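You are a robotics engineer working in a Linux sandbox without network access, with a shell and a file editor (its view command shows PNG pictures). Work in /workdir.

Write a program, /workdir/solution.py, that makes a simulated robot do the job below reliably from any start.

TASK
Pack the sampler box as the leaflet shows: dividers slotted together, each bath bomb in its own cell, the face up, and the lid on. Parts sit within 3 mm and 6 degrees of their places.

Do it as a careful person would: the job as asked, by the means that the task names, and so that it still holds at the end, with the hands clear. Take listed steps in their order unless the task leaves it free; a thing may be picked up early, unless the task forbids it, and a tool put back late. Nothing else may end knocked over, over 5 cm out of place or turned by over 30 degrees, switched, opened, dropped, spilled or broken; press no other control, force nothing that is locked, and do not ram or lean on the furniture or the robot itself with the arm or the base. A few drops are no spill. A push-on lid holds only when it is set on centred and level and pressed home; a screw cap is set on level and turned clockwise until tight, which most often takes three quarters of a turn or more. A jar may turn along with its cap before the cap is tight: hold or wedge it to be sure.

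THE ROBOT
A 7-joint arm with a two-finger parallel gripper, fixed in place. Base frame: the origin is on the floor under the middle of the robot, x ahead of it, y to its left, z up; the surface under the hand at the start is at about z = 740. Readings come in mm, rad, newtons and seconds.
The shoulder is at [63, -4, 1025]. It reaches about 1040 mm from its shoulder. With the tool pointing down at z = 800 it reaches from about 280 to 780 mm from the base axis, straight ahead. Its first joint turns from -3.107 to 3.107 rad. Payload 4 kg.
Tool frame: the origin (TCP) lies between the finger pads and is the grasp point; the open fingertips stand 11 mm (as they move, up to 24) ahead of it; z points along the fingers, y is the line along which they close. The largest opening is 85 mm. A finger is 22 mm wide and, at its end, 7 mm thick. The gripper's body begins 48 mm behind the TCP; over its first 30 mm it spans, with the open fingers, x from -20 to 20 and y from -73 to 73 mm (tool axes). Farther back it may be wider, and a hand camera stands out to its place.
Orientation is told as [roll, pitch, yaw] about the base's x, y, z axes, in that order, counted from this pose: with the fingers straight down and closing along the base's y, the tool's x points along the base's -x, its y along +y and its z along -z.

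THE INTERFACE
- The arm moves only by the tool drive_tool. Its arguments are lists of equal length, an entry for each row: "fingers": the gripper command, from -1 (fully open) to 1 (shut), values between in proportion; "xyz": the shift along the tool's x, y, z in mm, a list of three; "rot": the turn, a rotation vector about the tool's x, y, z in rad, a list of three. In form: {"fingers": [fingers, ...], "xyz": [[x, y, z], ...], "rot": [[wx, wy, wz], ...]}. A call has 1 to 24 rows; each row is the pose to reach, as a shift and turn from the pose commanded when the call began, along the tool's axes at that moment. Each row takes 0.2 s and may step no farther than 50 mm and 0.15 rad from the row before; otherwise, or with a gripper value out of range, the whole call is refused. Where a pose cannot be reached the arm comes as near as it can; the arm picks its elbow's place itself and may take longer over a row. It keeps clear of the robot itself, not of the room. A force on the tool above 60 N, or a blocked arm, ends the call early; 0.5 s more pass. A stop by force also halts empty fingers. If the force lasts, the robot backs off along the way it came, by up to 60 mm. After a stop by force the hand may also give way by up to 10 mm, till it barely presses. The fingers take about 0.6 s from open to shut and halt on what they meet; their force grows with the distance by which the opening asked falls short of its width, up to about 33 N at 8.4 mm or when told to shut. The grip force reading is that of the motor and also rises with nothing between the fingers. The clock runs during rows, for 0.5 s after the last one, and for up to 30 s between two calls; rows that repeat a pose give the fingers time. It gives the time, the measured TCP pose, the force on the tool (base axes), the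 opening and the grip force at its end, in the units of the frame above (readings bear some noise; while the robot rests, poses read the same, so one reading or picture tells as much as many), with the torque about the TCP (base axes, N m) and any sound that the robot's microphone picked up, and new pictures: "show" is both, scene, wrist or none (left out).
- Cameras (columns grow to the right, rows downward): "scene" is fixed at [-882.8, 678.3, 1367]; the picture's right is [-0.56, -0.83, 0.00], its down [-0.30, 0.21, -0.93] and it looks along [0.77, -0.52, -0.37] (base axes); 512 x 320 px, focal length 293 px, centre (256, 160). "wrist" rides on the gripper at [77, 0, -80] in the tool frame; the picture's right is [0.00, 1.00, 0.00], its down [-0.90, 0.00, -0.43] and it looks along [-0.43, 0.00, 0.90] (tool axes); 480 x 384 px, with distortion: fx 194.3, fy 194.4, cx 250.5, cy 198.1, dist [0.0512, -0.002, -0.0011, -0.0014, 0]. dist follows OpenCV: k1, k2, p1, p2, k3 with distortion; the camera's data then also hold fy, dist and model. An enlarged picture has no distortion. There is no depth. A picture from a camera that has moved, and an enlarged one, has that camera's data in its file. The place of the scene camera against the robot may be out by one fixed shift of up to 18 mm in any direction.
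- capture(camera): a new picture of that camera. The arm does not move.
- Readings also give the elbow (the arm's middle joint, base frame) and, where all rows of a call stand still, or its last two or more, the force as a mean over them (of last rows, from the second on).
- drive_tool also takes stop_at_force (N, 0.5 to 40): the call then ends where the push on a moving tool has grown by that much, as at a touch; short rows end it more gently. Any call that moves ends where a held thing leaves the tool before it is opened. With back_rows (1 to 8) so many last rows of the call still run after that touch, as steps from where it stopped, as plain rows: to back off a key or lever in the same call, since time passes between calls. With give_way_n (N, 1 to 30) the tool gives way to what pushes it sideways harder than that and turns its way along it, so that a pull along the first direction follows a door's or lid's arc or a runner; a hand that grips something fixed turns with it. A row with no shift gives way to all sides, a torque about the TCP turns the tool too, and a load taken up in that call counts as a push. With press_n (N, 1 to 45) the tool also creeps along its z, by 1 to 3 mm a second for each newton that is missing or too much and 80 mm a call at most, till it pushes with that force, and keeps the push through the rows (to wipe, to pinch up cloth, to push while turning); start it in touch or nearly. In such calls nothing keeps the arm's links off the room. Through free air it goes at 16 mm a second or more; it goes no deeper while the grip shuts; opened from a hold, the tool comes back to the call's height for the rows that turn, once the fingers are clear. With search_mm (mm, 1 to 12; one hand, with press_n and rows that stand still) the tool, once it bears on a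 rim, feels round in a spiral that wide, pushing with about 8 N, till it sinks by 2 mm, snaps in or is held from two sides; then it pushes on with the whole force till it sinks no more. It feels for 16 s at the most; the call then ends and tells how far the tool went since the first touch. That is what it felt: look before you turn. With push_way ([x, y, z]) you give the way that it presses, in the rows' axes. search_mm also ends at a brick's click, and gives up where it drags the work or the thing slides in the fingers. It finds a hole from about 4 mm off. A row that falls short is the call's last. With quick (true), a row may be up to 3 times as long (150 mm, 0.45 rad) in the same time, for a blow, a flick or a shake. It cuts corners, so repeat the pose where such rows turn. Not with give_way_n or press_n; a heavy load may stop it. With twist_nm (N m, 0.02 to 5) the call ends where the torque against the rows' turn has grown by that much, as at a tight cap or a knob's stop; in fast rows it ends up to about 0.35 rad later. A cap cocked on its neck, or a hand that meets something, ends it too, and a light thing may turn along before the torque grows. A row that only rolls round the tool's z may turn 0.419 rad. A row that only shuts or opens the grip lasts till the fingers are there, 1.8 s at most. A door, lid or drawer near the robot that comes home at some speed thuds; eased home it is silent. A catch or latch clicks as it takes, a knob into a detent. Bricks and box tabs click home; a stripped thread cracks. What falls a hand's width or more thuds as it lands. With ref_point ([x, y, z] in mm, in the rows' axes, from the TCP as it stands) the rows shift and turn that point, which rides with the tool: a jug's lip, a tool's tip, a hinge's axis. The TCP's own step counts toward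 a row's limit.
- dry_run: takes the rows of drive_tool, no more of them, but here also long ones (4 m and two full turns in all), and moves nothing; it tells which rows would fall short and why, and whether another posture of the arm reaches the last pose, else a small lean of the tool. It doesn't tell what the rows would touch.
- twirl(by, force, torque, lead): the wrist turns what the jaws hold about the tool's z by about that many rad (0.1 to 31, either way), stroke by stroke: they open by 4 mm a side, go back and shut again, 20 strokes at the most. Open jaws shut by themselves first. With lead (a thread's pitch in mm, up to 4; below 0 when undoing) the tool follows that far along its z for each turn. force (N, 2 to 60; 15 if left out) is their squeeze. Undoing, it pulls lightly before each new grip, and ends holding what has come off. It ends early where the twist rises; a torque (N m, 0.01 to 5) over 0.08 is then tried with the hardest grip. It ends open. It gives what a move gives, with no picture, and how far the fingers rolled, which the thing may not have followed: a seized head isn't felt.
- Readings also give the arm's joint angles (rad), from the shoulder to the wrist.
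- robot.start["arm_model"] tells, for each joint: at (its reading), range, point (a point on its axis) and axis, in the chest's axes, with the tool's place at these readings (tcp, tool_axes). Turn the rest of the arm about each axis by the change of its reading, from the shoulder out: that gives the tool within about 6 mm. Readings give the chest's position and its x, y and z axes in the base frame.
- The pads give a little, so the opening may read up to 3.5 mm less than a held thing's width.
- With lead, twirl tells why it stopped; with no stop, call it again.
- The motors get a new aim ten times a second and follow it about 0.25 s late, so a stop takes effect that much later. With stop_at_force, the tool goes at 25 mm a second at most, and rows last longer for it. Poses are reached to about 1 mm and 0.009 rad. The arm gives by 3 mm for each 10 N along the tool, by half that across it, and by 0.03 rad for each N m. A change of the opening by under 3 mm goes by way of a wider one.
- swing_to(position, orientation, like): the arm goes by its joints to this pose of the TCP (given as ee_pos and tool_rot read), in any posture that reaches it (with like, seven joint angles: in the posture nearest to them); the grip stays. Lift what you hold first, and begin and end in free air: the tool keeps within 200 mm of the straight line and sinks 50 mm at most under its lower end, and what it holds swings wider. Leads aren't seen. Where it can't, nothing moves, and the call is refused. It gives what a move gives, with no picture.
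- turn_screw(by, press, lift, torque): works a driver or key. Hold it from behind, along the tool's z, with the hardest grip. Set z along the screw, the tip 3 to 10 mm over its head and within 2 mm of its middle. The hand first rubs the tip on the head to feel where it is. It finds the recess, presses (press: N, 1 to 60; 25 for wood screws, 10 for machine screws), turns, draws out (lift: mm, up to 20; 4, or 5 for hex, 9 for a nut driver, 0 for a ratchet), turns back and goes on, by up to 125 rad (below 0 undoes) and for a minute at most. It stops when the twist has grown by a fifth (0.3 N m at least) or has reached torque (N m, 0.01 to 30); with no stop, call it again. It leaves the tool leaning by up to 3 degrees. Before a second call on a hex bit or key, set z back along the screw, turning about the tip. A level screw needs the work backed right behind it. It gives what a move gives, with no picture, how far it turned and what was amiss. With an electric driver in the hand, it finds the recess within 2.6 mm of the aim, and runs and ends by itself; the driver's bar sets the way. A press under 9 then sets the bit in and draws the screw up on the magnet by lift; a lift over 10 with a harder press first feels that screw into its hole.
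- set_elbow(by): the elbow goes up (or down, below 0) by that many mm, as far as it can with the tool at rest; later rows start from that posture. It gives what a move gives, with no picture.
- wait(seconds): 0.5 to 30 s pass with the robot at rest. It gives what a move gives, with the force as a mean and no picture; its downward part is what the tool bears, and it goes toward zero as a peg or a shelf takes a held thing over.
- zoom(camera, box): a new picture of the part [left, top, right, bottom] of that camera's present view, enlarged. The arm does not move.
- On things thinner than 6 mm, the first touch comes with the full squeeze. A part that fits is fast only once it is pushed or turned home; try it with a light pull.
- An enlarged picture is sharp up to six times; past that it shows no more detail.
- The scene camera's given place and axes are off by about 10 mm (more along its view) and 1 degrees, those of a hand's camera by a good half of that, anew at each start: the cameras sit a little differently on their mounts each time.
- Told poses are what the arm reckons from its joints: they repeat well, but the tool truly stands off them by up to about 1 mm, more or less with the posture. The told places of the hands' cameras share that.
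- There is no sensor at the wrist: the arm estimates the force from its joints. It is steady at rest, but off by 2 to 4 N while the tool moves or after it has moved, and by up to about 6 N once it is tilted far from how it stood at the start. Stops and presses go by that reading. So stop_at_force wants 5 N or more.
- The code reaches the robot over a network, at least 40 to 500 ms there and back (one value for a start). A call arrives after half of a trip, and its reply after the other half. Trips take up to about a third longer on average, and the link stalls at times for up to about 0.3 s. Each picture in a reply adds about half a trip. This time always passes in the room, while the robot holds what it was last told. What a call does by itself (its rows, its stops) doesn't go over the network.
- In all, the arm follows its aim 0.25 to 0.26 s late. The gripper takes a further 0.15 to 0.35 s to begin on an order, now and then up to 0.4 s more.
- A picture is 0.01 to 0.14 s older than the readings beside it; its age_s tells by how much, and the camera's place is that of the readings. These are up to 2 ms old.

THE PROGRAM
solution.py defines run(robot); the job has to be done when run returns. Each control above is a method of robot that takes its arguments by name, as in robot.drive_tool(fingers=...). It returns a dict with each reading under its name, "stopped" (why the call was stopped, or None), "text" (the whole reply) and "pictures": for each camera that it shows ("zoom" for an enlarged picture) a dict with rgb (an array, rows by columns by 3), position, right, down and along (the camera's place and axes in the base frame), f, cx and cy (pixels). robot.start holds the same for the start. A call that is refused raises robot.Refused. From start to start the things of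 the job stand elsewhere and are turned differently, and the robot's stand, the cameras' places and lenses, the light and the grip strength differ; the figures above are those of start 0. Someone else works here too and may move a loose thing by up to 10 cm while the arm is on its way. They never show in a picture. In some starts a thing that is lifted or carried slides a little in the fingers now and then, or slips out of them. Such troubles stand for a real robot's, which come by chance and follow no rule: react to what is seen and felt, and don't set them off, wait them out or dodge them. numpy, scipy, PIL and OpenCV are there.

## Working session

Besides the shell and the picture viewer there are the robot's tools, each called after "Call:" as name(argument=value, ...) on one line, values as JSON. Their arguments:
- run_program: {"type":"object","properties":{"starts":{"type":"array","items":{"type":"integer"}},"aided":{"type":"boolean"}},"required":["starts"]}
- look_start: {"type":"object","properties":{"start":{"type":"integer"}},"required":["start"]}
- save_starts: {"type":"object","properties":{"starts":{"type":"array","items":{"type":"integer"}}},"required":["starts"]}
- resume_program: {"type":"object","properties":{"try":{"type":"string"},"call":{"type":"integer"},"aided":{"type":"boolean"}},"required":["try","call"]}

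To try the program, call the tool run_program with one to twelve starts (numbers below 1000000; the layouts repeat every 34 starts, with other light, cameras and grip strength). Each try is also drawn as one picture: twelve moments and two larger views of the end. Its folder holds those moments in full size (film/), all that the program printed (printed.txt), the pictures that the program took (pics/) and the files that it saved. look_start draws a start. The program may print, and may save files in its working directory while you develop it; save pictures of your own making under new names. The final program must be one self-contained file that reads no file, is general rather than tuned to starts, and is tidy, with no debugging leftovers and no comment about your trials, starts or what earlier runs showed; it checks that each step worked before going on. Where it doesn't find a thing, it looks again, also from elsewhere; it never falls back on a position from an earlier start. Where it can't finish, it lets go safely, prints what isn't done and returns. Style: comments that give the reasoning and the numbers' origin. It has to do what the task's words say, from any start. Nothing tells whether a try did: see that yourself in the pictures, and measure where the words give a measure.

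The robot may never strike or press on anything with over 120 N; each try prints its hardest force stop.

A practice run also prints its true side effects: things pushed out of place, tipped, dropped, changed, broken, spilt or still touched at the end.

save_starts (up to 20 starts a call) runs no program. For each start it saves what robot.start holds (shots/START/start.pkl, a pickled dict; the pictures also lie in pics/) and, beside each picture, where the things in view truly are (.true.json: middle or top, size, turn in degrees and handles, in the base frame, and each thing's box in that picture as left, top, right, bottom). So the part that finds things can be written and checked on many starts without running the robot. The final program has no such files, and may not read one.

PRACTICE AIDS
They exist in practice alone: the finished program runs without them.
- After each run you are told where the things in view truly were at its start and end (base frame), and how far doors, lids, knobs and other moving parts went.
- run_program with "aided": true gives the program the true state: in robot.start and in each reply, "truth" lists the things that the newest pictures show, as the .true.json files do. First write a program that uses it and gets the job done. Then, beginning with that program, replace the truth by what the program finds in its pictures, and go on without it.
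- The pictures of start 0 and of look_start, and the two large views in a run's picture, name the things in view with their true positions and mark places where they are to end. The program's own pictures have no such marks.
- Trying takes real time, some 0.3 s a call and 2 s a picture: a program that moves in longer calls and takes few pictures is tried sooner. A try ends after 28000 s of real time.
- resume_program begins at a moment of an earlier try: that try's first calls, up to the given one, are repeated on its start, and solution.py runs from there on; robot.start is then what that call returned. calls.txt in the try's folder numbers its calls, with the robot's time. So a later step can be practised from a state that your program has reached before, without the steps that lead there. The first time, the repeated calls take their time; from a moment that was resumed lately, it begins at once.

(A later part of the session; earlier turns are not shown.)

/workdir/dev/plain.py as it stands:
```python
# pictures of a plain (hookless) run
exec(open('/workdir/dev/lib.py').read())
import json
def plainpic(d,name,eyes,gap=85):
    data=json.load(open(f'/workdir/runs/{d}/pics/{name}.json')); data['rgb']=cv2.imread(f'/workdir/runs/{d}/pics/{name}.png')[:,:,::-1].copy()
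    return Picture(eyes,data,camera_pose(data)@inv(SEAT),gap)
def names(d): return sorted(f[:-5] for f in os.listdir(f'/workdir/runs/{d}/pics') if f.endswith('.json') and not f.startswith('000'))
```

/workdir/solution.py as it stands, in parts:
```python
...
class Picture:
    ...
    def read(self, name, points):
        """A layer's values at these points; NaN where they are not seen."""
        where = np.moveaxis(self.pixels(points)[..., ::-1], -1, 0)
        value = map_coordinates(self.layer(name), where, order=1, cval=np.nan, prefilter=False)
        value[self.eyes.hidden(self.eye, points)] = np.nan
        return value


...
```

```bash
cd /workdir && cp plain_v7.py solution.py && python3 -c "import ast;ast.parse(open('solution.py').read())" && sed -n 1,420p solution.py
```

```text
"""Packs the sampler box: teal dividers, gold dividers, three rows of bath bombs, lid.

Everything is found with the wrist camera: first roughly, in a survey from high up,
then closely, by fitting each part's known outline to a near picture.  The camera's
mount is calibrated on the box's dots.  Each part is measured again in the fingers
before it goes in, and in the box afterwards.  A bath bomb that lies off its dot is
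nudged there, one that has rolled over is stood up, and a step that failed is done anew.

Units are mm, rad and N.  A pose is a 4x4 matrix in the base frame.
"""
from collections import Counter
from contextlib import suppress
from types import SimpleNamespace

import cv2
import numpy as np
from scipy.ndimage import gaussian_filter1d, map_coordinates
from scipy.optimize import least_squares
from scipy.spatial.transform import Rotation

rad = np.radians
inv = np.linalg.inv
norm = np.linalg.norm


class Mishap(Exception):
    """A step did not work out; the text says how."""


class Bump(Mishap):
    """The hand met something where nothing was known to be."""


class Short(Mishap):
    """The arm did not get to a pose."""


class NoRoom(Mishap):
    """No pose of the hand is both within reach and clear of things."""


# ---------------------------------------------------------------- geometry

UP = np.array([0.0, 0.0, 1.0])


def wrap(angle, period=2 * np.pi):
    return (angle + period / 2) % period - period / 2


def unit(v):
    return v / norm(v, axis=-1, keepdims=True)


def frame(place=(0, 0, 0), turn=(0, 0, 0)):
    """Pose from a place and a rotation vector."""
    pose = np.eye(4)
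    pose[:3, :3] = Rotation.from_rotvec(turn).as_matrix()
    pose[:3, 3] = place
    return pose


def upright(place, yaw=0.0):
    return frame(place, yaw * UP)


def yaw_of(pose):
    return np.arctan2(pose[..., 1, 0], pose[..., 0, 0])


def tilt_of(pose):
    return np.arccos(np.clip(pose[2, 2], -1, 1))


def apply(pose, points):
    return points @ pose[:3, :3].T + pose[:3, 3]


def shifted(poses, by):
    poses = poses.copy()
    poses[..., :3, 3] += by
    return poses


def apart(a, b):
    """Distance and angle between poses."""
    trace = (a[..., :3, :3] * b[..., :3, :3]).sum((-1, -2))
    return (norm(a[..., :3, 3] - b[..., :3, 3], axis=-1),
            np.arccos(np.clip((trace - 1) / 2, -1, 1)))


def grid(*axes):
    """All combinations of the values, one to a row."""
    return np.stack(np.meshgrid(*axes, indexing='ij'), -1).reshape(-1, len(axes)).astype(float)


def ring(radius, z, count):
    angle = np.arange(count) * 2 * np.pi / count
    return np.c_[radius * np.cos(angle), radius * np.sin(angle), np.full(count, float(z))]


def fourfold(points):
    return np.vstack([apply(upright((0, 0, 0), k * np.pi / 2), points) for k in range(4)])


def hand_poses(rows):
    """Tool poses from rows of x, y, z, heading, pitch, roll.

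    With all angles zero the fingers point down and the camera is on the +x side.
    The heading turns the camera's side about the vertical; a positive pitch swings
    the fingers toward that side, which lifts the camera.
    """
    rows = np.atleast_2d(rows)
    poses = np.tile(np.eye(4), (len(rows), 1, 1))
    turn = Rotation.from_euler('ZYX', rows[:, 3:] * [1, -1, 1])
    poses[:, :3, :3] = turn.as_matrix() * [1, -1, -1]
    poses[:, :3, 3] = rows[:, :3]
    return poses


# ---------------------------------------------------------------- the kit
# Sizes were measured in close pictures.  A part's origin is the middle of its underside.

TABLE = 740.0           # from the robot's description; the calibration refines it
FLOOR, RIM = 4.0, 46.0  # the box's floor and rim above the table
CELL = 56.65            # from one dot on the box's floor to the next
WALL = 84.0             # from the box's middle to the inside of a wall
DIVIDER = 28.0          # a divider's height
LID_TOP, LID_SEAT = 20.5, 28.0  # lid's top face above its edge; that edge above the table

# The dots' colours by cell.  The box's x runs along the purple dots, as do its guides.
DOTS = {(-1, 1): 'pink', (0, 1): 'blue', (1, 1): 'green',
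        (-1, 0): 'purple', (0, 0): 'gold', (1, 0): 'purple',
        (-1, -1): 'green', (0, -1): 'blue', (1, -1): 'pink'}

# Hue (degrees), usual and greatest strength of each colour in the plane of log(R/G) and
# log(B/G), counted from the table's own colour, so that light and colour cast drop out.
# The bath bombs are pastel: what is more vivid than they are is something else.
COLOURS = {'pink': (28, 0.22, 0.75), 'purple': (70, 0.25, 0.9), 'blue': (131, 0.3, 0.75),
           'green': (-148, 0.2, 0.75), 'teal': (176, 0.45, 9), 'gold': (-76, 0.45, 9)}


def block(centre, half, rounding=0.0):
    """An obstacle: a cuboid, grown all round by the rounding."""
    return frame(centre), np.array(half, float), rounding


def square_edges(layer, across, along, z, way):
    """Edge samples on a square's four sides; the layer falls outward (1) or inward (-1)."""
    points = grid([across], along, [z])
    same = np.ones((len(points), 1))
    return layer, fourfold(points), fourfold(same * [way, 0, 0]), fourfold(same * [0, 1, 0])


def dot_edges(cell, colour):
    out = ring(1, 0, 12)
    return colour, 9.8 * out + [*np.multiply(cell, CELL), FLOOR], out, np.cross(UP, out)


def kind(name, **facts):
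    """What is known of a kind of thing.

    marks     (colour, points, weight): where that colour shows (+) and where not (-)
    least     the score of those marks from which it counts as found
    rest      how high above the table it stands at first (pans: 4), and the doubt of that
    yaws      the turns to try when scanning for it
    hull      corners of its convex body, whose outline shows in its colour
    edges     further edges: (layer, points, way in which the layer falls, tangents)
    solids    its body as an obstacle;  balls: the same as spheres, when it is carried
    symmetry  the turn about its axis after which it fits its place again
    skew      the cost of going in at any other turn
    headings  the hand's headings to choose from;  leans: its (pitch, roll)
    hold      the height on its axis that the fingers aim at, and how far short they stop
    width     the opening that is read when it is held; opening, squeeze, release: as asked
    play      how far it may move in the fingers, along and about the tool's axes
    lift      the height by which it is clear of what it stood in
    entry     the height above its place at which it is clear of the box
    drops     for a bath bomb, the heights above its place at which it may be let go
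    dome      for a bath bomb, the sphere that its top is part of: height of the middle, radius
    spreads   the openings with which the fingertips may be set on that top to nudge it
    bite      how much deeper they go after the touch
    """
    return SimpleNamespace(**{'name': name, 'hull': None, 'edges': [], 'drops': None, 'skew': np.inf, **facts})


FIXED = 1e-3  # a doubt so small that a fit leaves that part of a pose alone


def every(step, span=360):
    return rad(np.arange(0, span, step))


BOX = kind(
    'box', yaws=every(4, 180),
    # Half way up between a dot and a bath bomb lying on it: either will do.
    marks=[(colour, ring(4, 12, 3) + [*np.multiply(cell, CELL), 0], 1 / 9)
           for cell, colour in DOTS.items()],
    # The rim, 168 inside and 174 outside, is lit from above: brighter than all around it.
    edges=[square_edges('light', across, np.linspace(-76, 76, 20), RIM, way)
           for across, way in ((WALL, -1), (WALL + 3, 1))],
    solids=[block((x, y, RIM / 2), (1.5 if x else 87, 1.5 if y else 87, RIM / 2))
            for x, y in ((85.5, 0), (-85.5, 0), (0, 85.5), (0, -85.5))]
    # The pairs of posts that guide the teal dividers.
    + [block((x, y, 18), (3.5, 8, 18)) for x, y in grid([-80.5, 80.5], [-CELL / 2, CELL / 2])])
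EMPTY_BOX = kind('box', edges=BOX.edges + [dot_edges(*dot) for dot in DOTS.items()])

# The leaflet is an A3 sheet that leans back by 28 degrees over a 420 x 193 base, on two
# ribs.  It is known by its three teal pictures of the lid.  Its solids are grown by
# 8 mm, as it is only seen from afar.
SHEET = frame((0, -96.5, 3), (rad(62), 0, 0))
SHEET_SIZE = (420.0, 297.0)
LID_PICTURES = np.array([[(-123.5, 84, 0), (-60, 70, 0), (-78, 12, 0), (-141.5, 26, 0)],
                         [(67, 79, 0), (137, 79, 0), (137, 9, 0), (67, 9, 0)],
                         [(33, 159, 0), (80, 148.5, 0), (67.5, 105, 0), (20.5, 115.5, 0)]])


def on_sheet(scale):
    """The lid pictures' corners, drawn toward their middles or pushed away from them."""
    middles = LID_PICTURES.mean(1, keepdims=True)
    points = apply(SHEET, (middles + scale * (LID_PICTURES - middles)).reshape(-1, 3))
    points[:, 2] = np.round(points[:, 2] / 10) * 10  # few heights make for a quick scan
    return points


def sheet_edges(share):
    corners = apply(SHEET, LID_PICTURES)
    sides = (np.roll(corners, -1, 1) - corners).reshape(-1, 3)
    return ('teal', corners.reshape(-1, 3) + share * sides,
            np.cross(SHEET[:3, 2], unit(sides)), unit(sides))


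LEAFLET = kind(
    'leaflet', yaws=every(3), marks=[('teal', on_sheet(0.55), 1), ('teal', on_sheet(1.4), -1)],
    edges=[sheet_edges(share) for share in (0.15, 0.3, 0.7, 0.85)],
    solids=[(SHEET @ frame((0, 148.5, 0)), np.array([210, 148.5, 1.5]), 8.0)]
    + [block((x, 0.165 * z, z), (2, 96.5 - 0.36 * (z - 22), 22), 8.0)
       for x in (-126, 126) for z in range(22, 264, 44)])

# The air press is no part of the job, but its ram and plugs have the bath bombs' colours.  It
# stands on a dark plate of 546 x 176; the origin is that plate's front corner by the ram.
# From front to back come plugs, low boxes with white tops, and the tall ram and pump.
PRESS = kind(
    'air press', yaws=every(3),
    marks=[('dark', np.vstack([grid([8], [-10, -50, -90, -130], [6]), grid([135, 300], [-12], [6]),
                               grid([180, 230, 280], [-120, -160], [6])]), 1),
           ('dark', np.vstack([grid([-15], [-10, -50, -90, -130], [0]), grid([15, 135, 300], [15], [0])]), -1),
           ('dark', grid([35, 95, 170, 270], [-45], [50]), -0.5)],
    solids=[block((287, 12, 18), (259, 18, 18)), block((277, -33, 28), (269, 27, 28)),
            block((273, -118, 190), (273, 58, 190))])


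def divider(colour, slots):
    """A card 166 x 3 x 28 with bevelled corners.

    The fingers pinch it flat, so the hand can only lean in the card's own plane.
    slots: the heights at which its two slots are.
    """
    along = np.linspace(-70, 70, 13)
    return kind(
        colour + ' divider', colour=colour, least=0.18, rest=(FLOOR, 0.5), yaws=every(2, 180),
        marks=[(colour, grid(along, [0], [25]), 0.7),
               (colour, grid(along, [-16, 16], [25]), -1),
               (colour, grid([-80, -77, 77, 80], [0], [25]), 0.3),
               (colour, grid([-92, -89, -86, 86, 89, 92], [0], [25]), -0.4)],
        hull=np.vstack([grid([-x, x], [-1.5, 1.5], [z])
                        for x, z in ((81, 0), (83, 2), (83, 24), (80.5, DIVIDER))]),
        solids=[block((0, 0, 14), (83, 1.5, 14))], slots=grid([-CELL / 2, CELL / 2], [0], slots),
        balls=grid(np.linspace(-76, 76, 9), [0], [7, 21], [7]),
        symmetry=np.pi, headings=every(180), leans=rad(grid(range(-15, 36, 5), [0])),
        hold=(14, 0), width=3, opening=18, squeeze=0, release=14,
        play=(3, 0.7, 1.5, 0.005, 0.01, 0.01), lift=36, entry=46)


def round_bomb(colour):
    """A ball of radius 19 on a small flat; a belt of radius 20 runs round its middle, 17 up.

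    Belt and fingers together are too wide for a cell, so it is held by the fingertips
    3.5 above its middle (from 6 on it pops out), and let go just over the floor.
    """
    return kind(
        colour + ' bath bomb', colour=colour, least=0.45, rest=(2, 3), yaws=[0.0],
        marks=[(colour, ring(13.5, 18, 12), 1), (colour, ring(30, 18, 16), -1)],
        hull=np.vstack([ring(19 * np.cos(a), 17 + 19 * np.sin(a), 36) for a in rad(np.arange(-60, 81, 10))]
                       + [ring(19.9, z, 36) for z in (15.5, 18.5)]),
        solids=[block((0, 0, 17), (0, 0, 0), 20)], balls=np.array([[0, 0, 19, 19.0]]),
        symmetry=rad(15), headings=every(15),
        leans=rad(np.vstack([grid(range(-15, 16, 5), range(-15, 16, 5)),
                             grid(range(22, 65, 6), [-15, 0, 15])])),
        hold=(17, 3.5), width=35.2, opening=48, squeeze=27, release=36,
        play=(3, 0.5, 0.3, FIXED, FIXED, FIXED), lift=15, entry=44,
        drops=np.arange(3, 15), dome=(17, 19), spreads=(15, 18, 21, 25, 28), bite=0.5)


TAPER = 0.85  # where it is held, a round bath bomb narrows by this much for each mm further up


def rolling(turn):
    """The motion that turns a round bath bomb about its middle by a rotation vector."""
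    return frame(17 * UP, turn) @ frame(-17 * UP)


DIVIDERS = TEAL, GOLD = divider('teal', range(17, 26)), divider('gold', range(3, 12))
# A divider that lies flat, counted from its middle, is taken by its long edges.
FALLEN = kind('fallen divider', headings=every(180), hold=(0, 0), width=DIVIDER, opening=35, squeeze=22)
ROUND = {colour: round_bomb(colour) for colour in ('pink', 'blue', 'green', 'purple')}

# The face: a straight band of radius 21 and height 10 under a dome that ends at 21.  Only the
# band gives a hold, and band and fingers are wider than a cell: it is let go over the dividers.
FACE = kind(
    'face bath bomb', colour='gold', least=0.4, rest=(2, 3), yaws=[0.0],
    marks=[('gold', ring(16, 12, 12), 1), ('gold', ring(30, 10, 16), -1)],
    hull=np.vstack([ring(r, z, 36) for r, z in
                    ((21, 0), (21, 10), (18, 14.5), (14, 18), (8, 20.3), (2, 21))]),
    solids=[block((0, 0, 5), (5, 5, 0), 16)], balls=np.array([[0, 0, 16, 16.0]]),
    symmetry=np.pi, skew=25, headings=every(15),
    leans=rad(np.vstack([grid(range(-18, 43, 6), [0])])),
    hold=(4.5, 0), width=41, opening=54, squeeze=31, release=47,
    play=(2, 0.5, 1.5, FIXED, FIXED, FIXED), lift=15, entry=20,
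    drops=np.arange(20, 36), dome=(-4.5, 26), spreads=(25, 29), bite=2)
# Points on the two lenses of its glasses, which lie along its x.
LENSES = np.vstack([ring(r, 18, 4 * r) + [x, 3.8, 0] for r in (2, 4, 6) for x in (-9.3, 9.3)])
FACE_YAW = rad(59)  # of the glasses in the box, as the leaflet draws them

# The lid is 182 square, crossed by ribbons 18.4 wide, and is carried by its bow.
LID = kind(
    'lid', colour='teal', least=0.5, rest=(FLOOR, 2), yaws=every(3, 90),
    marks=[('teal', fourfold(grid([20, 50, 82], [20, 50, 82], [LID_TOP])), 1),
           ('teal', fourfold(grid([104], [-60, 60], [LID_TOP])), -0.5),
           ('teal', fourfold(grid([35, 60, 85], [0], [LID_TOP])), -0.5)],
    hull=grid([-91, 91], [-91, 91], [0, LID_TOP]),
    edges=[square_edges('teal', 9.2, np.r_[-86:-31:6, 32:87:6], LID_TOP, -1)],
    solids=[block((0, 0, 11), (91, 91, 11)), block((0, 0, 25), (0, 0, 0), 20)],
    balls=grid(np.linspace(-82, 82, 6), np.linspace(-82, 82, 6), [11], [13]),
    symmetry=np.pi / 2, headings=every(45), leans=rad(grid(range(0, 37, 3), [0])),
    hold=(25, 0), width=42, opening=62, squeeze=0, release=58,
    play=(4, 4, 4, 0.04, 0.04, 0.04), lift=25, entry=26)


class Thing:
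    """One thing on the table, in the hand or in the box."""

    def __init__(self, its_kind, pose, score=1.0):
        self.kind, self.pose, self.score = its_kind, pose, score
        self.roll = np.zeros(3)  # how a round bath bomb has rolled; its pose stays upright
        self.handy = False       # whether it was set down here to be taken anew
        self.cramped = False     # whether the hand cannot lean over it far enough to stand it up

    @property
    def place(self):
        return self.pose[:3, 3]

    @property
    def shape(self):
        """Its kind, with the hull turned as it has rolled."""
        return kind(**{**vars(self.kind), 'hull': apply(rolling(self.roll), self.kind.hull)})

    def bounds(self, margin):
        """Corners of a cuboid around it, with a margin at the sides."""
        x, y, z = self.kind.hull.max(0) if self.kind.hull is not None else (87, 87, RIM)
        return apply(self.pose, grid([-x - margin, x + margin], [-y - margin, y + margin], [0, z]))

    def solids(self):
        return [(self.pose @ pose, half, rounding) for pose, half, rounding in self.kind.solids]


# The leaflet's steps in their order: the parts of each, posed in the box.
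STEPS = [
    [Thing(TEAL, upright((0, side * CELL / 2, FLOOR))) for side in (1, -1)],
    [Thing(GOLD, upright((side * CELL / 2, 0, FLOOR), np.pi / 2)) for side in (1, -1)],
    *[[Thing(ROUND[DOTS[x, y]], upright((x * CELL, y * CELL, FLOOR))) if x or y
       else Thing(FACE, upright((0, 0, FLOOR), FACE_YAW)) for x in (-1, 0, 1)] for y in (1, 0, -1)],
    [Thing(LID, upright((0, 0, LID_SEAT)))]]


# ---------------------------------------------------------------- the hand's shape

CAMERA = np.array([77.0, 0.0, -80.0])  # in the tool frame, from the robot's description


def tip_ahead(gap):
    """How far the fingertips stand ahead of the TCP (found by touching the table)."""
    return np.interp(gap, [20, 42, 60, 85], [24, 22.3, 18.8, 11])


def finger_edges(gap):
    """Points (tool frame) on the fingers' outer edges.

    Measured by pushing a wall with them: each is a pad, 22 x 7, backed from 6 above its
    tip by a spine that is 13.4 wide and brings it to a thickness of 14.
    """
    def outer(half, thickness, first):
        edge = np.vstack([grid([-half, half], [0], np.arange(0, 30)),
                          grid(np.linspace(-half, half, 7), [0], [0])])
        return (edge + [0, gap / 2 + thickness, first - tip_ahead(gap)]) * [1, 1, -1]

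    finger = np.vstack([outer(11, 7, 0), outer(6.7, 10.7, 5.8), outer(6.7, 13.9, 8)])
    return np.vstack([finger, finger * [1, -1, 1]])


def finger_balls(gap, side):
    """Spheres (x, y, z, radius; tool frame) for one finger: pad, spine and linkage."""
    y, tip = gap / 2, tip_ahead(gap)
    pad = grid([-7.5, 7.5], [y + 3.5], tip - np.array([3.5, 14, 25]), [3.5])
    spine = grid([0], [y + 7], tip - np.array([13, 24]), [7])
    links = [[0, y + 10, tip - 42, 14], [0, y + 20, tip - 57, 15],
             [0, 53, -65, 20], [0, 25, -68, 22]]
    return np.vstack([pad, spine, links]) * [1, side, 1, 1]


def hand_balls(gap):
    """The whole hand: fingers, body, camera and cable plug, the last three with 3 mm to spare."""
    body = [[0, 48, -88, 21], [0, -48, -88, 21], [62, 25, -155, 27], [62, -25, -155, 27],
            [82, 0, -92, 31], [55, 0, -105, 23], [-50, 0, -118, 27]]
    return np.vstack([finger_balls(gap, 1), finger_balls(gap, -1), body,
                      grid([0], [0], range(-105, -320, -35), [49])])


# ---------------------------------------------------------------- pictures

class Eyes:
```

Call:
run_program(starts=[136,137,138,139,140,141,142,143,144,145,146,147])

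```text
start 136: the program ran to its end; ended at 593 s after 354 calls; force stops 0; side effects: none; picture: runs/060_start136/film.png
truly, at the start (base frame, mm): sampler box middle [495.0, 247.0, 763.0], turned -2.0 degrees; card divider middle [584.0, -64.0, 758.0], turned -46.0 degrees; card divider middle [608.0, -41.0, 758.0], turned -46.0 degrees; card divider middle [632.0, -18.0, 758.0], turned -46.0 degrees; card divider middle [655.0, 5.0, 758.0], turned -46.0 degrees; mini bath bomb middle [107.0, 500.0, 758.0], turned -79.0 degrees; mini bath bomb middle [237.0, 346.0, 762.0], turned -17.0 degrees; mini bath bomb middle [359.0, 479.0, 762.0], turned 35.0 degrees; mini bath bomb middle [368.0, 124.0, 758.0], turned 49.0 degrees; mini face bath bomb middle [378.0, 657.0, 751.0], turned -132.0 degrees; mini bath bomb middle [122.0, 312.0, 758.0], turned -73.0 degrees; mini bath bomb middle [322.0, 175.0, 758.0], turned -37.0 degrees; mini bath bomb middle [279.0, 287.0, 762.0], turned -164.0 degrees; mini bath bomb middle [148.0, 409.0, 762.0], turned 75.0 degrees; sampler lid middle [744.0, 90.0, 765.0], turned -46.0 degrees; divider pan middle [690.0, 38.0, 747.0], turned -46.0 degrees
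truly, at the end (base frame, mm): sampler box middle [495.0, 243.0, 763.0], turned -2.0 degrees; sampler lid middle [496.0, 243.0, 789.0], turned -2.0 degrees; bath bomb pan middle [296.0, 416.0, 745.0], turned -45.0 degrees; divider pan middle [688.0, 35.0, 747.0], turned -46.0 degrees; sampler leaflet middle [688.0, 464.0, 873.0], turned -43.0 degrees
face bath bomb: it does not lie as it was seen
The box is packed.

start 137: the program ran to its end; ended at 752 s after 394 calls; force stops 0; side effects: none; picture: runs/060_start137/film.png
truly, at the start (base frame, mm): sampler box middle [548.0, 206.0, 763.0], turned 112.0 degrees; card divider middle [663.0, -66.0, 758.0], turned -45.0 degrees; card divider middle [686.0, -42.0, 758.0], turned -45.0 degrees; card divider middle [709.0, -19.0, 758.0], turned -45.0 degrees; card divider middle [733.0, 4.0, 758.0], turned -45.0 degrees; mini bath bomb middle [472.0, 438.0, 762.0], turned 122.0 degrees; mini bath bomb middle [238.0, 546.0, 758.0], turned -61.0 degrees; mini bath bomb middle [373.0, 402.0, 762.0], turned 54.0 degrees; mini bath bomb middle [368.0, 171.0, 758.0], turned -129.0 degrees; mini face bath bomb middle [438.0, 515.0, 755.0], turned -17.0 degrees; mini bath bomb middle [407.0, 327.0, 762.0], turned 104.0 degrees; mini bath bomb middle [140.0, 483.0, 758.0], turned 144.0 degrees; mini bath bomb middle [673.0, 309.0, 758.0], turned -153.0 degrees; mini bath bomb middle [432.0, 639.0, 758.0], turned 137.0 degrees; sampler lid middle [820.0, 91.0, 765.0], turned -45.0 degrees; bath bomb pan middle [367.0, 416.0, 745.0], turned -45.0 degrees
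truly, at the end (base frame, mm): sampler box middle [551.0, 204.0, 763.0], turned 112.0 degrees; sampler lid middle [551.0, 204.0, 789.0], turned 22.0 degrees; divider pan middle [766.0, 38.0, 747.0], turned -45.0 degrees; bath bomb pan middle [367.0, 416.0, 745.0], turned -45.0 degrees; sampler leaflet middle [785.0, 454.0, 873.0], turned -46.0 degrees
pink bath bomb: it slipped out of the fingers
The box is packed.

start 138: the program ran to its end; ended at 737 s after 377 calls; force stops 0; side effects: none; picture: runs/060_start138/film.png
truly, at the start (base frame, mm): sampler box middle [588.0, 300.0, 763.0], turned 140.0 degrees; card divider middle [617.0, -35.0, 758.0], turned -47.0 degrees; card divider middle [641.0, -12.0, 758.0], turned -47.0 degrees; card divider middle [665.0, 10.0, 758.0], turned -47.0 degrees; card divider middle [689.0, 33.0, 758.0], turned -47.0 degrees; mini bath bomb middle [389.0, 185.0, 758.0], turned -133.0 degrees; mini bath bomb middle [547.0, 594.0, 758.0], turned 156.0 degrees; mini bath bomb middle [454.0, 477.0, 762.0], turned -131.0 degrees; mini bath bomb middle [452.0, 151.0, 758.0], turned -150.0 degrees; mini face bath bomb middle [264.0, 525.0, 755.0], turned -104.0 degrees; mini bath bomb middle [108.0, 441.0, 758.0], turned -101.0 degrees; mini bath bomb middle [346.0, 463.0, 762.0], turned 64.0 degrees; mini bath bomb middle [397.0, 404.0, 762.0], turned -157.0 degrees; mini bath bomb middle [360.0, 256.0, 758.0], turned 64.0 degrees; sampler lid middle [778.0, 117.0, 765.0], turned -47.0 degrees; bath bomb pan middle [332.0, 452.0, 745.0], turned -45.0 degrees
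truly, at the end (base frame, mm): sampler box middle [586.0, 295.0, 763.0], turned 139.0 degrees; sampler lid middle [586.0, 295.0, 789.0], turned -41.0 degrees; divider pan middle [721.0, 63.0, 747.0], turned -47.0 degrees; sampler leaflet middle [818.0, 419.0, 873.0], turned -48.0 degrees; bath bomb pan middle [332.0, 452.0, 745.0], turned -45.0 degrees
The box is packed.

start 139: the program ran to its end; ended at 685 s after 372 calls; force stops 0; side effects: none; picture: runs/060_start139/film.png
truly, at the start (base frame, mm): sampler box middle [442.0, 326.0, 763.0], turned -70.0 degrees; card divider middle [500.0, 13.0, 758.0], turned -50.0 degrees; card divider middle [525.0, 34.0, 758.0], turned -50.0 degrees; card divider middle [550.0, 56.0, 758.0], turned -50.0 degrees; card divider middle [575.0, 77.0, 758.0], turned -50.0 degrees; mini bath bomb middle [337.0, 194.0, 758.0], turned -45.0 degrees; mini bath bomb middle [238.0, 513.0, 762.0], turned 27.0 degrees; mini bath bomb middle [139.0, 332.0, 758.0], turned -22.0 degrees; mini bath bomb middle [167.0, 552.0, 762.0], turned -126.0 degrees; mini face bath bomb middle [255.0, 624.0, 755.0], turned 57.0 degrees; mini bath bomb middle [138.0, 642.0, 758.0], turned 134.0 degrees; mini bath bomb middle [287.0, 255.0, 758.0], turned -170.0 degrees; mini bath bomb middle [180.0, 466.0, 762.0], turned 76.0 degrees; mini bath bomb middle [84.0, 394.0, 758.0], turned 92.0 degrees; sampler lid middle [669.0, 156.0, 765.0], turned -50.0 degrees; divider pan middle [612.0, 108.0, 747.0], turned -50.0 degrees
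truly, at the end (base frame, mm): sampler box middle [443.0, 327.0, 763.0], turned -69.0 degrees; sampler lid middle [443.0, 327.0, 789.0], turned 21.0 degrees; divider pan middle [609.0, 106.0, 747.0], turned -49.0 degrees; bath bomb pan middle [226.0, 487.0, 745.0], turned -45.0 degrees; sampler leaflet middle [702.0, 459.0, 873.0], turned -47.0 degrees
The box is packed.

start 140: the program ran to its end; ended at 665 s after 360 calls; force stops 0; side effects: none; picture: runs/060_start140/film.png
truly, at the start (base frame, mm): sampler box middle [665.0, 374.0, 763.0], turned -121.0 degrees; card divider middle [698.0, 29.0, 758.0], turned -42.0 degrees; card divider middle [720.0, 53.0, 758.0], turned -42.0 degrees; card divider middle [742.0, 78.0, 758.0], turned -42.0 degrees; card divider middle [764.0, 102.0, 758.0], turned -42.0 degrees; mini bath bomb middle [578.0, 163.0, 758.0], turned 129.0 degrees; mini bath bomb middle [376.0, 310.0, 758.0], turned -86.0 degrees; mini bath bomb middle [518.0, 724.0, 758.0], turned -154.0 degrees; mini bath bomb middle [184.0, 548.0, 758.0], turned 26.0 degrees; mini face bath bomb middle [487.0, 571.0, 755.0], turned -161.0 degrees; mini bath bomb middle [431.0, 531.0, 762.0], turned 120.0 degrees; mini bath bomb middle [411.0, 405.0, 762.0], turned 107.0 degrees; mini bath bomb middle [460.0, 324.0, 758.0], turned -141.0 degrees; mini bath bomb middle [500.0, 256.0, 758.0], turned -44.0 degrees; sampler lid middle [847.0, 194.0, 765.0], turned -42.0 degrees; divider pan middle [797.0, 138.0, 747.0], turned -42.0 degrees
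truly, at the end (base frame, mm): sampler box middle [661.0, 375.0, 763.0], turned -120.0 degrees; sampler lid middle [662.0, 375.0, 789.0], turned -30.0 degrees; bath bomb pan middle [402.0, 523.0, 745.0], turned -45.0 degrees; sampler leaflet middle [843.0, 540.0, 873.0], turned -47.0 degrees; divider pan middle [797.0, 138.0, 747.0], turned -42.0 degrees
green bath bomb: it slipped out of the fingers
The box is packed.

start 141: the program ran to its end; ended at 698 s after 394 calls; force stops 0; side effects: none; picture: runs/060_start141/film.png
truly, at the start (base frame, mm): sampler box middle [438.0, 228.0, 763.0], turned 46.0 degrees; card divider middle [614.0, -31.0, 758.0], turned -40.0 degrees; card divider middle [635.0, -6.0, 758.0], turned -40.0 degrees; card divider middle [656.0, 19.0, 758.0], turned -40.0 degrees; card divider middle [677.0, 45.0, 758.0], turned -40.0 degrees; mini bath bomb middle [470.0, 404.0, 758.0], turned 98.0 degrees; mini bath bomb middle [541.0, 440.0, 758.0], turned 144.0 degrees; mini bath bomb middle [301.0, 272.0, 758.0], turned 143.0 degrees; mini face bath bomb middle [179.0, 365.0, 751.0], turned -13.0 degrees; mini bath bomb middle [165.0, 641.0, 758.0], turned 24.0 degrees; mini bath bomb middle [80.0, 590.0, 758.0], turned -113.0 degrees; mini bath bomb middle [591.0, 395.0, 758.0], turned 52.0 degrees; mini bath bomb middle [243.0, 409.0, 762.0], turned 144.0 degrees; sampler lid middle [755.0, 140.0, 765.0], turned -40.0 degrees; bath bomb pan middle [296.0, 487.0, 745.0], turned -45.0 degrees; red air hose middle [206.0, 771.0, 751.0]
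truly, at the end (base frame, mm): sampler box middle [488.0, 236.0, 763.0], turned 43.0 degrees; sampler lid middle [489.0, 237.0, 789.0], turned -47.0 degrees; bath bomb pan middle [296.0, 487.0, 745.0], turned -45.0 degrees; divider pan middle [706.0, 81.0, 747.0], turned -40.0 degrees; sampler leaflet middle [741.0, 477.0, 873.0], turned -48.0 degrees
pink bath bomb: it slipped out of the fingers
The box is packed.

start 142: the program ran to its end; ended at 629 s after 346 calls; force stops 0; side effects: none; picture: runs/060_start142/film.png
truly, at the start (base frame, mm): sampler box middle [562.0, 211.0, 763.0], turned -48.0 degrees; card divider middle [649.0, -63.0, 758.0], turned -44.0 degrees; card divider middle [672.0, -39.0, 758.0], turned -44.0 degrees; card divider middle [695.0, -16.0, 758.0], turned -44.0 degrees; card divider middle [719.0, 8.0, 758.0], turned -44.0 degrees; mini bath bomb middle [689.0, 275.0, 758.0], turned -106.0 degrees; mini bath bomb middle [344.0, 441.0, 762.0], turned 81.0 degrees; mini bath bomb middle [421.0, 486.0, 762.0], turned -118.0 degrees; mini bath bomb middle [474.0, 84.0, 758.0], turned -27.0 degrees; mini face bath bomb middle [580.0, 404.0, 751.0], turned 139.0 degrees; mini bath bomb middle [471.0, 401.0, 762.0], turned 133.0 degrees; mini bath bomb middle [375.0, 197.0, 758.0], turned 22.0 degrees; mini bath bomb middle [394.0, 365.0, 762.0], turned 178.0 degrees; mini bath bomb middle [157.0, 382.0, 758.0], turned 119.0 degrees; sampler lid middle [805.0, 96.0, 765.0], turned -44.0 degrees; bath bomb pan middle [364.0, 442.0, 745.0], turned -50.0 degrees
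truly, at the end (base frame, mm): sampler box middle [569.0, 219.0, 763.0], turned -51.0 degrees; sampler lid middle [569.0, 219.0, 789.0], turned -51.0 degrees; bath bomb pan middle [364.0, 442.0, 745.0], turned -50.0 degrees; divider pan middle [754.0, 44.0, 747.0], turned -44.0 degrees; sampler leaflet middle [783.0, 429.0, 873.0], turned -42.0 degrees
blue bath bomb: it does not lie as it was seen
The box is packed.

start 143: the program ran to its end; ended at 635 s after 339 calls; force stops 0; side effects: none; picture: runs/060_start143/film.png
truly, at the start (base frame, mm): sampler box middle [609.0, 346.0, 763.0], turned -170.0 degrees; card divider middle [658.0, 3.0, 758.0], turned -46.0 degrees; card divider middle [682.0, 26.0, 758.0], turned -46.0 degrees; card divider middle [705.0, 49.0, 758.0], turned -46.0 degrees; card divider middle [729.0, 72.0, 758.0], turned -46.0 degrees; mini bath bomb middle [245.0, 468.0, 762.0], turned -43.0 degrees; mini bath bomb middle [319.0, 532.0, 762.0], turned 114.0 degrees; mini bath bomb middle [378.0, 573.0, 762.0], turned 169.0 degrees; mini bath bomb middle [472.0, 611.0, 758.0], turned -174.0 degrees; mini face bath bomb middle [345.0, 358.0, 755.0], turned 71.0 degrees; mini bath bomb middle [325.0, 281.0, 758.0], turned 31.0 degrees; mini bath bomb middle [489.0, 233.0, 758.0], turned -112.0 degrees; mini bath bomb middle [414.0, 516.0, 762.0], turned -153.0 degrees; mini bath bomb middle [245.0, 659.0, 758.0], turned -35.0 degrees; sampler lid middle [817.0, 157.0, 765.0], turned -46.0 degrees; divider pan middle [763.0, 105.0, 747.0], turned -46.0 degrees
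truly, at the end (base frame, mm): sampler box middle [608.0, 342.0, 763.0], turned -170.0 degrees; sampler lid middle [608.0, 343.0, 789.0], turned 10.0 degrees; divider pan middle [763.0, 105.0, 747.0], turned -46.0 degrees; sampler leaflet middle [803.0, 490.0, 873.0], turned -46.0 degrees; bath bomb pan middle [367.0, 487.0, 745.0], turned -45.0 degrees
The box is packed.

start 144: the program ran to its end; ended at 663 s after 350 calls; force stops 0; side effects: none; picture: runs/060_start144/film.png
truly, at the start (base frame, mm): sampler box middle [532.0, 376.0, 763.0], turned -37.0 degrees; card divider middle [593.0, 63.0, 758.0], turned -47.0 degrees; card divider middle [617.0, 85.0, 758.0], turned -47.0 degrees; card divider middle [641.0, 108.0, 758.0], turned -47.0 degrees; card divider middle [665.0, 131.0, 758.0], turned -47.0 degrees; mini bath bomb middle [368.0, 278.0, 758.0], turned -125.0 degrees; mini bath bomb middle [236.0, 583.0, 762.0], turned 36.0 degrees; mini bath bomb middle [147.0, 681.0, 758.0], turned 79.0 degrees; mini bath bomb middle [319.0, 500.0, 762.0], turned -144.0 degrees; mini face bath bomb middle [351.0, 642.0, 755.0], turned -131.0 degrees; mini bath bomb middle [383.0, 762.0, 758.0], turned 118.0 degrees; mini bath bomb middle [282.0, 668.0, 762.0], turned -153.0 degrees; mini bath bomb middle [414.0, 565.0, 762.0], turned -125.0 degrees; mini bath bomb middle [481.0, 535.0, 758.0], turned -115.0 degrees; sampler lid middle [754.0, 215.0, 765.0], turned -47.0 degrees; divider pan middle [700.0, 164.0, 747.0], turned -47.0 degrees
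truly, at the end (base frame, mm): sampler box middle [525.0, 372.0, 763.0], turned -34.0 degrees; sampler lid middle [526.0, 372.0, 789.0], turned -34.0 degrees; bath bomb pan middle [296.0, 558.0, 745.0], turned -45.0 degrees; divider pan middle [698.0, 162.0, 747.0], turned -46.0 degrees; sampler leaflet middle [658.0, 649.0, 873.0], turned -59.0 degrees
face bath bomb: it does not lie as it was seen
The box is packed.

start 145: the program ran to its end; ended at 863 s after 403 calls; force stops 0; side effects: none; picture: runs/060_start145/film.png
truly, at the start (base frame, mm): sampler box middle [478.0, 304.0, 763.0], turned 45.0 degrees; card divider middle [615.0, 71.0, 758.0], turned -59.0 degrees; card divider middle [643.0, 88.0, 758.0], turned -59.0 degrees; card divider middle [672.0, 105.0, 758.0], turned -59.0 degrees; card divider middle [700.0, 122.0, 758.0], turned -59.0 degrees; mini bath bomb middle [580.0, 405.0, 761.0], turned -161.0 degrees; mini bath bomb middle [318.0, 387.0, 762.0], turned 96.0 degrees; mini bath bomb middle [243.0, 451.0, 762.0], turned -133.0 degrees; mini bath bomb middle [468.0, 642.0, 758.0], turned 171.0 degrees; mini face bath bomb middle [420.0, 520.0, 755.0], turned -124.0 degrees; mini bath bomb middle [105.0, 544.0, 758.0], turned 149.0 degrees; mini bath bomb middle [233.0, 359.0, 758.0], turned -137.0 degrees; mini bath bomb middle [301.0, 486.0, 762.0], turned -173.0 degrees; mini bath bomb middle [546.0, 462.0, 761.0], turned -146.0 degrees; sampler lid middle [806.0, 185.0, 765.0], turned -59.0 degrees; bath bomb pan middle [332.0, 523.0, 745.0], turned -45.0 degrees
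truly, at the end (base frame, mm): sampler box middle [480.0, 304.0, 763.0], turned 43.0 degrees; sampler lid middle [481.0, 305.0, 789.0], turned -47.0 degrees; bath bomb pan middle [332.0, 523.0, 745.0], turned -45.0 degrees; divider pan middle [741.0, 147.0, 747.0], turned -59.0 degrees; sampler leaflet middle [712.0, 526.0, 873.0], turned 45.0 degrees
gold divider: the hand finds no room for it
The box is packed.

start 146: the program ran to its end; ended at 661 s after 357 calls; force stops 0; side effects: none; picture: runs/060_start146/film.png
truly, at the start (base frame, mm): sampler box middle [651.0, 360.0, 763.0], turned 70.0 degrees; card divider middle [697.0, 30.0, 758.0], turned -45.0 degrees; card divider middle [720.0, 53.0, 758.0], turned -45.0 degrees; card divider middle [743.0, 77.0, 758.0], turned -45.0 degrees; card divider middle [767.0, 100.0, 758.0], turned -45.0 degrees; mini bath bomb middle [422.0, 424.0, 762.0], turned -47.0 degrees; mini bath bomb middle [354.0, 567.0, 762.0], turned 154.0 degrees; mini bath bomb middle [542.0, 515.0, 762.0], turned 60.0 degrees; mini bath bomb middle [474.0, 290.0, 758.0], turned 78.0 degrees; mini face bath bomb middle [416.0, 736.0, 751.0], turned -37.0 degrees; mini bath bomb middle [152.0, 532.0, 758.0], turned 93.0 degrees; mini bath bomb middle [326.0, 418.0, 762.0], turned -133.0 degrees; mini bath bomb middle [458.0, 493.0, 762.0], turned -68.0 degrees; mini bath bomb middle [241.0, 622.0, 758.0], turned 52.0 degrees; sampler lid middle [853.0, 187.0, 765.0], turned -45.0 degrees; divider pan middle [800.0, 134.0, 747.0], turned -45.0 degrees
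truly, at the end (base frame, mm): sampler box middle [652.0, 359.0, 763.0], turned 69.0 degrees; sampler lid middle [652.0, 359.0, 789.0], turned -21.0 degrees; bath bomb pan middle [402.0, 522.0, 745.0], turned -45.0 degrees; divider pan middle [801.0, 135.0, 747.0], turned -45.0 degrees; sampler leaflet middle [856.0, 524.0, 873.0], turned -37.0 degrees
The box is packed.

start 147: the program ran to its end; ended at 590 s after 330 calls; force stops 0; side effects: none; picture: runs/060_start147/film.png
truly, at the start (base frame, mm): sampler box middle [575.0, 413.0, 763.0], turned 58.0 degrees; card divider middle [663.0, 76.0, 758.0], turned -45.0 degrees; card divider middle [686.0, 99.0, 758.0], turned -45.0 degrees; card divider middle [709.0, 122.0, 758.0], turned -45.0 degrees; card divider middle [733.0, 146.0, 758.0], turned -45.0 degrees; mini bath bomb middle [398.0, 620.0, 762.0], turned 119.0 degrees; mini bath bomb middle [354.0, 532.0, 762.0], turned -95.0 degrees; mini bath bomb middle [438.0, 774.0, 758.0], turned -172.0 degrees; mini bath bomb middle [426.0, 347.0, 758.0], turned 7.0 degrees; mini face bath bomb middle [219.0, 678.0, 751.0], turned 63.0 degrees; mini bath bomb middle [500.0, 696.0, 758.0], turned 139.0 degrees; mini bath bomb middle [435.0, 253.0, 758.0], turned -86.0 degrees; mini bath bomb middle [386.0, 460.0, 762.0], turned 113.0 degrees; mini bath bomb middle [333.0, 659.0, 762.0], turned -150.0 degrees; sampler lid middle [820.0, 233.0, 765.0], turned -45.0 degrees; divider pan middle [767.0, 180.0, 747.0], turned -45.0 degrees
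truly, at the end (base frame, mm): sampler box middle [577.0, 410.0, 763.0], turned 56.0 degrees; sampler lid middle [577.0, 411.0, 789.0], turned -34.0 degrees; bath bomb pan middle [360.0, 554.0, 745.0], turned -46.0 degrees; sampler leaflet middle [804.0, 559.0, 873.0], turned -41.0 degrees; divider pan middle [767.0, 180.0, 747.0], turned -45.0 degrees
The box is packed.
```

```bash
cd /workdir && cat dev/fin.py | head -80 && python3 dev/fin.py 060
```

```text
# contents just before the lid, from the pictures of plain runs (nominal camera seat)
exec(open('/workdir/dev/plain.py').read())
ims=[]
for d in sorted(os.path.basename(x) for a in sys.argv[1:] for x in glob.glob(f'/workdir/runs/{a}*')):
    N=[n for n in names(d) if 'zoom' in n]; k=[int(n[:-5]) for n in N]; N=[n for _,n in sorted(zip(k,N))]; k=sorted(k)
    runs=[i for i in range(len(k)-9) if k[i+9]-k[i]==9 and (i==0 or k[i]-k[i-1]>1)]
    if not runs: print(d,'none'); continue
    eyes=Eyes(); p=plainpic(d,N[runs[-1]],eyes,30)
    P0=plainpic(d,names(d)[2],eyes); eyes.neutral=np.median(P0.chroma[(P0.light>0.85)&~P0.fingers()],0)
    ray=p.camera[:3,:3]@unit(np.array([(p.light.shape[1]/2-p.data['cx'])/p.data['f'],(p.light.shape[0]/2-p.data['cy'])/p.data['f'],1]))
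    mid=p.eye+ray*(760-p.eye[2])/ray[2]; mid[2]=740
    s,pose=scan([p],BOX,mid,60)[0]
    pose,sh=max((fit([p],BOX,pose@frame(t,r*UP),(10,10,8,FIXED,FIXED,.1),(6,4,2.5,1.5,1.5)) for t in grid([0,-5,5],[0,-5,5],[0]) for r in (0,-.04,.04)),key=lambda r:r[1])
    errs=[];things=[]
    for spot in sum(STEPS[2:5],[]):
        q,share=fit([p],spot.kind,pose@spot.pose,IN_CELL,(8,6,4,2.5,1.5))
        errs.append(norm((inv(pose@spot.pose)@q)[:2,3]) if share>.3 else np.nan)
        if spot.kind is FACE:
            f=turn_face(p,q); fy=np.degrees(wrap(yaw_of(f)-yaw_of(pose)-FACE_YAW,np.pi)) if f is not None else np.nan
    print(d,'rim %.2f'%sh,np.round(errs,1),'face turn %.0f'%fy)
    u,v=np.meshgrid(np.arange(-100,100,.56),np.arange(100,-100,-.56))
    px=p.pixels(apply(pose,np.dstack([u,v,np.full(u.shape,21.)]))).astype(np.float32)
    im=cv2.remap(p.data['rgb'][:,:,::-1],px[...,0],px[...,1],cv2.INTER_CUBIC)
    cv2.putText(im,d[4:],(4,14),0,.5,(0,0,255),1); ims.append(im)
sheet(ims,4)
060_start136 rim 1.00 [0.2 0.8 0.9 1.1 1.6 1.6 0.4 1.7 1.8] face turn -3
060_start137 rim 0.99 [1.  2.3 0.7 1.9 0.8 1.8 1.8 0.9 0.6] face turn -1
060_start138 rim 1.00 [1.  1.2 1.1 1.7 1.1 1.  2.5 0.3 0.9] face turn 2
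060_start139 rim 1.00 [0.9 1.  1.4 0.1 1.7 0.9 2.2 1.1 0.5] face turn 2
060_start140 rim 1.00 [nan nan nan nan nan nan nan nan nan] face turn 2
060_start141 rim 0.00 [nan nan nan nan nan nan nan nan nan] face turn 65
060_start142 rim 0.00 [ nan 15.3 14.5  nan  nan  nan  nan  nan  nan] face turn -66
060_start143 rim 1.00 [1.2 1.3 0.1 2.6 1.1 1.4 1.6 0.6 1.6] face turn 0
060_start144 rim 1.00 [0.9 1.  1.8 1.  1.5 1.3 1.  0.5 0.9] face turn 0
060_start145 rim 1.00 [1.1 1.3 1.4 1.7 2.3 0.4 0.8 0.4 0.7] face turn -3
060_start146 rim 0.99 [2.1 2.2 2.3 2.1 0.7 1.3 0.7 1.  0.6] face turn 4
060_start147 rim 1.00 [0.5 2.  1.  0.5 1.4 1.2 1.4 0.7 0.8] face turn 1
```

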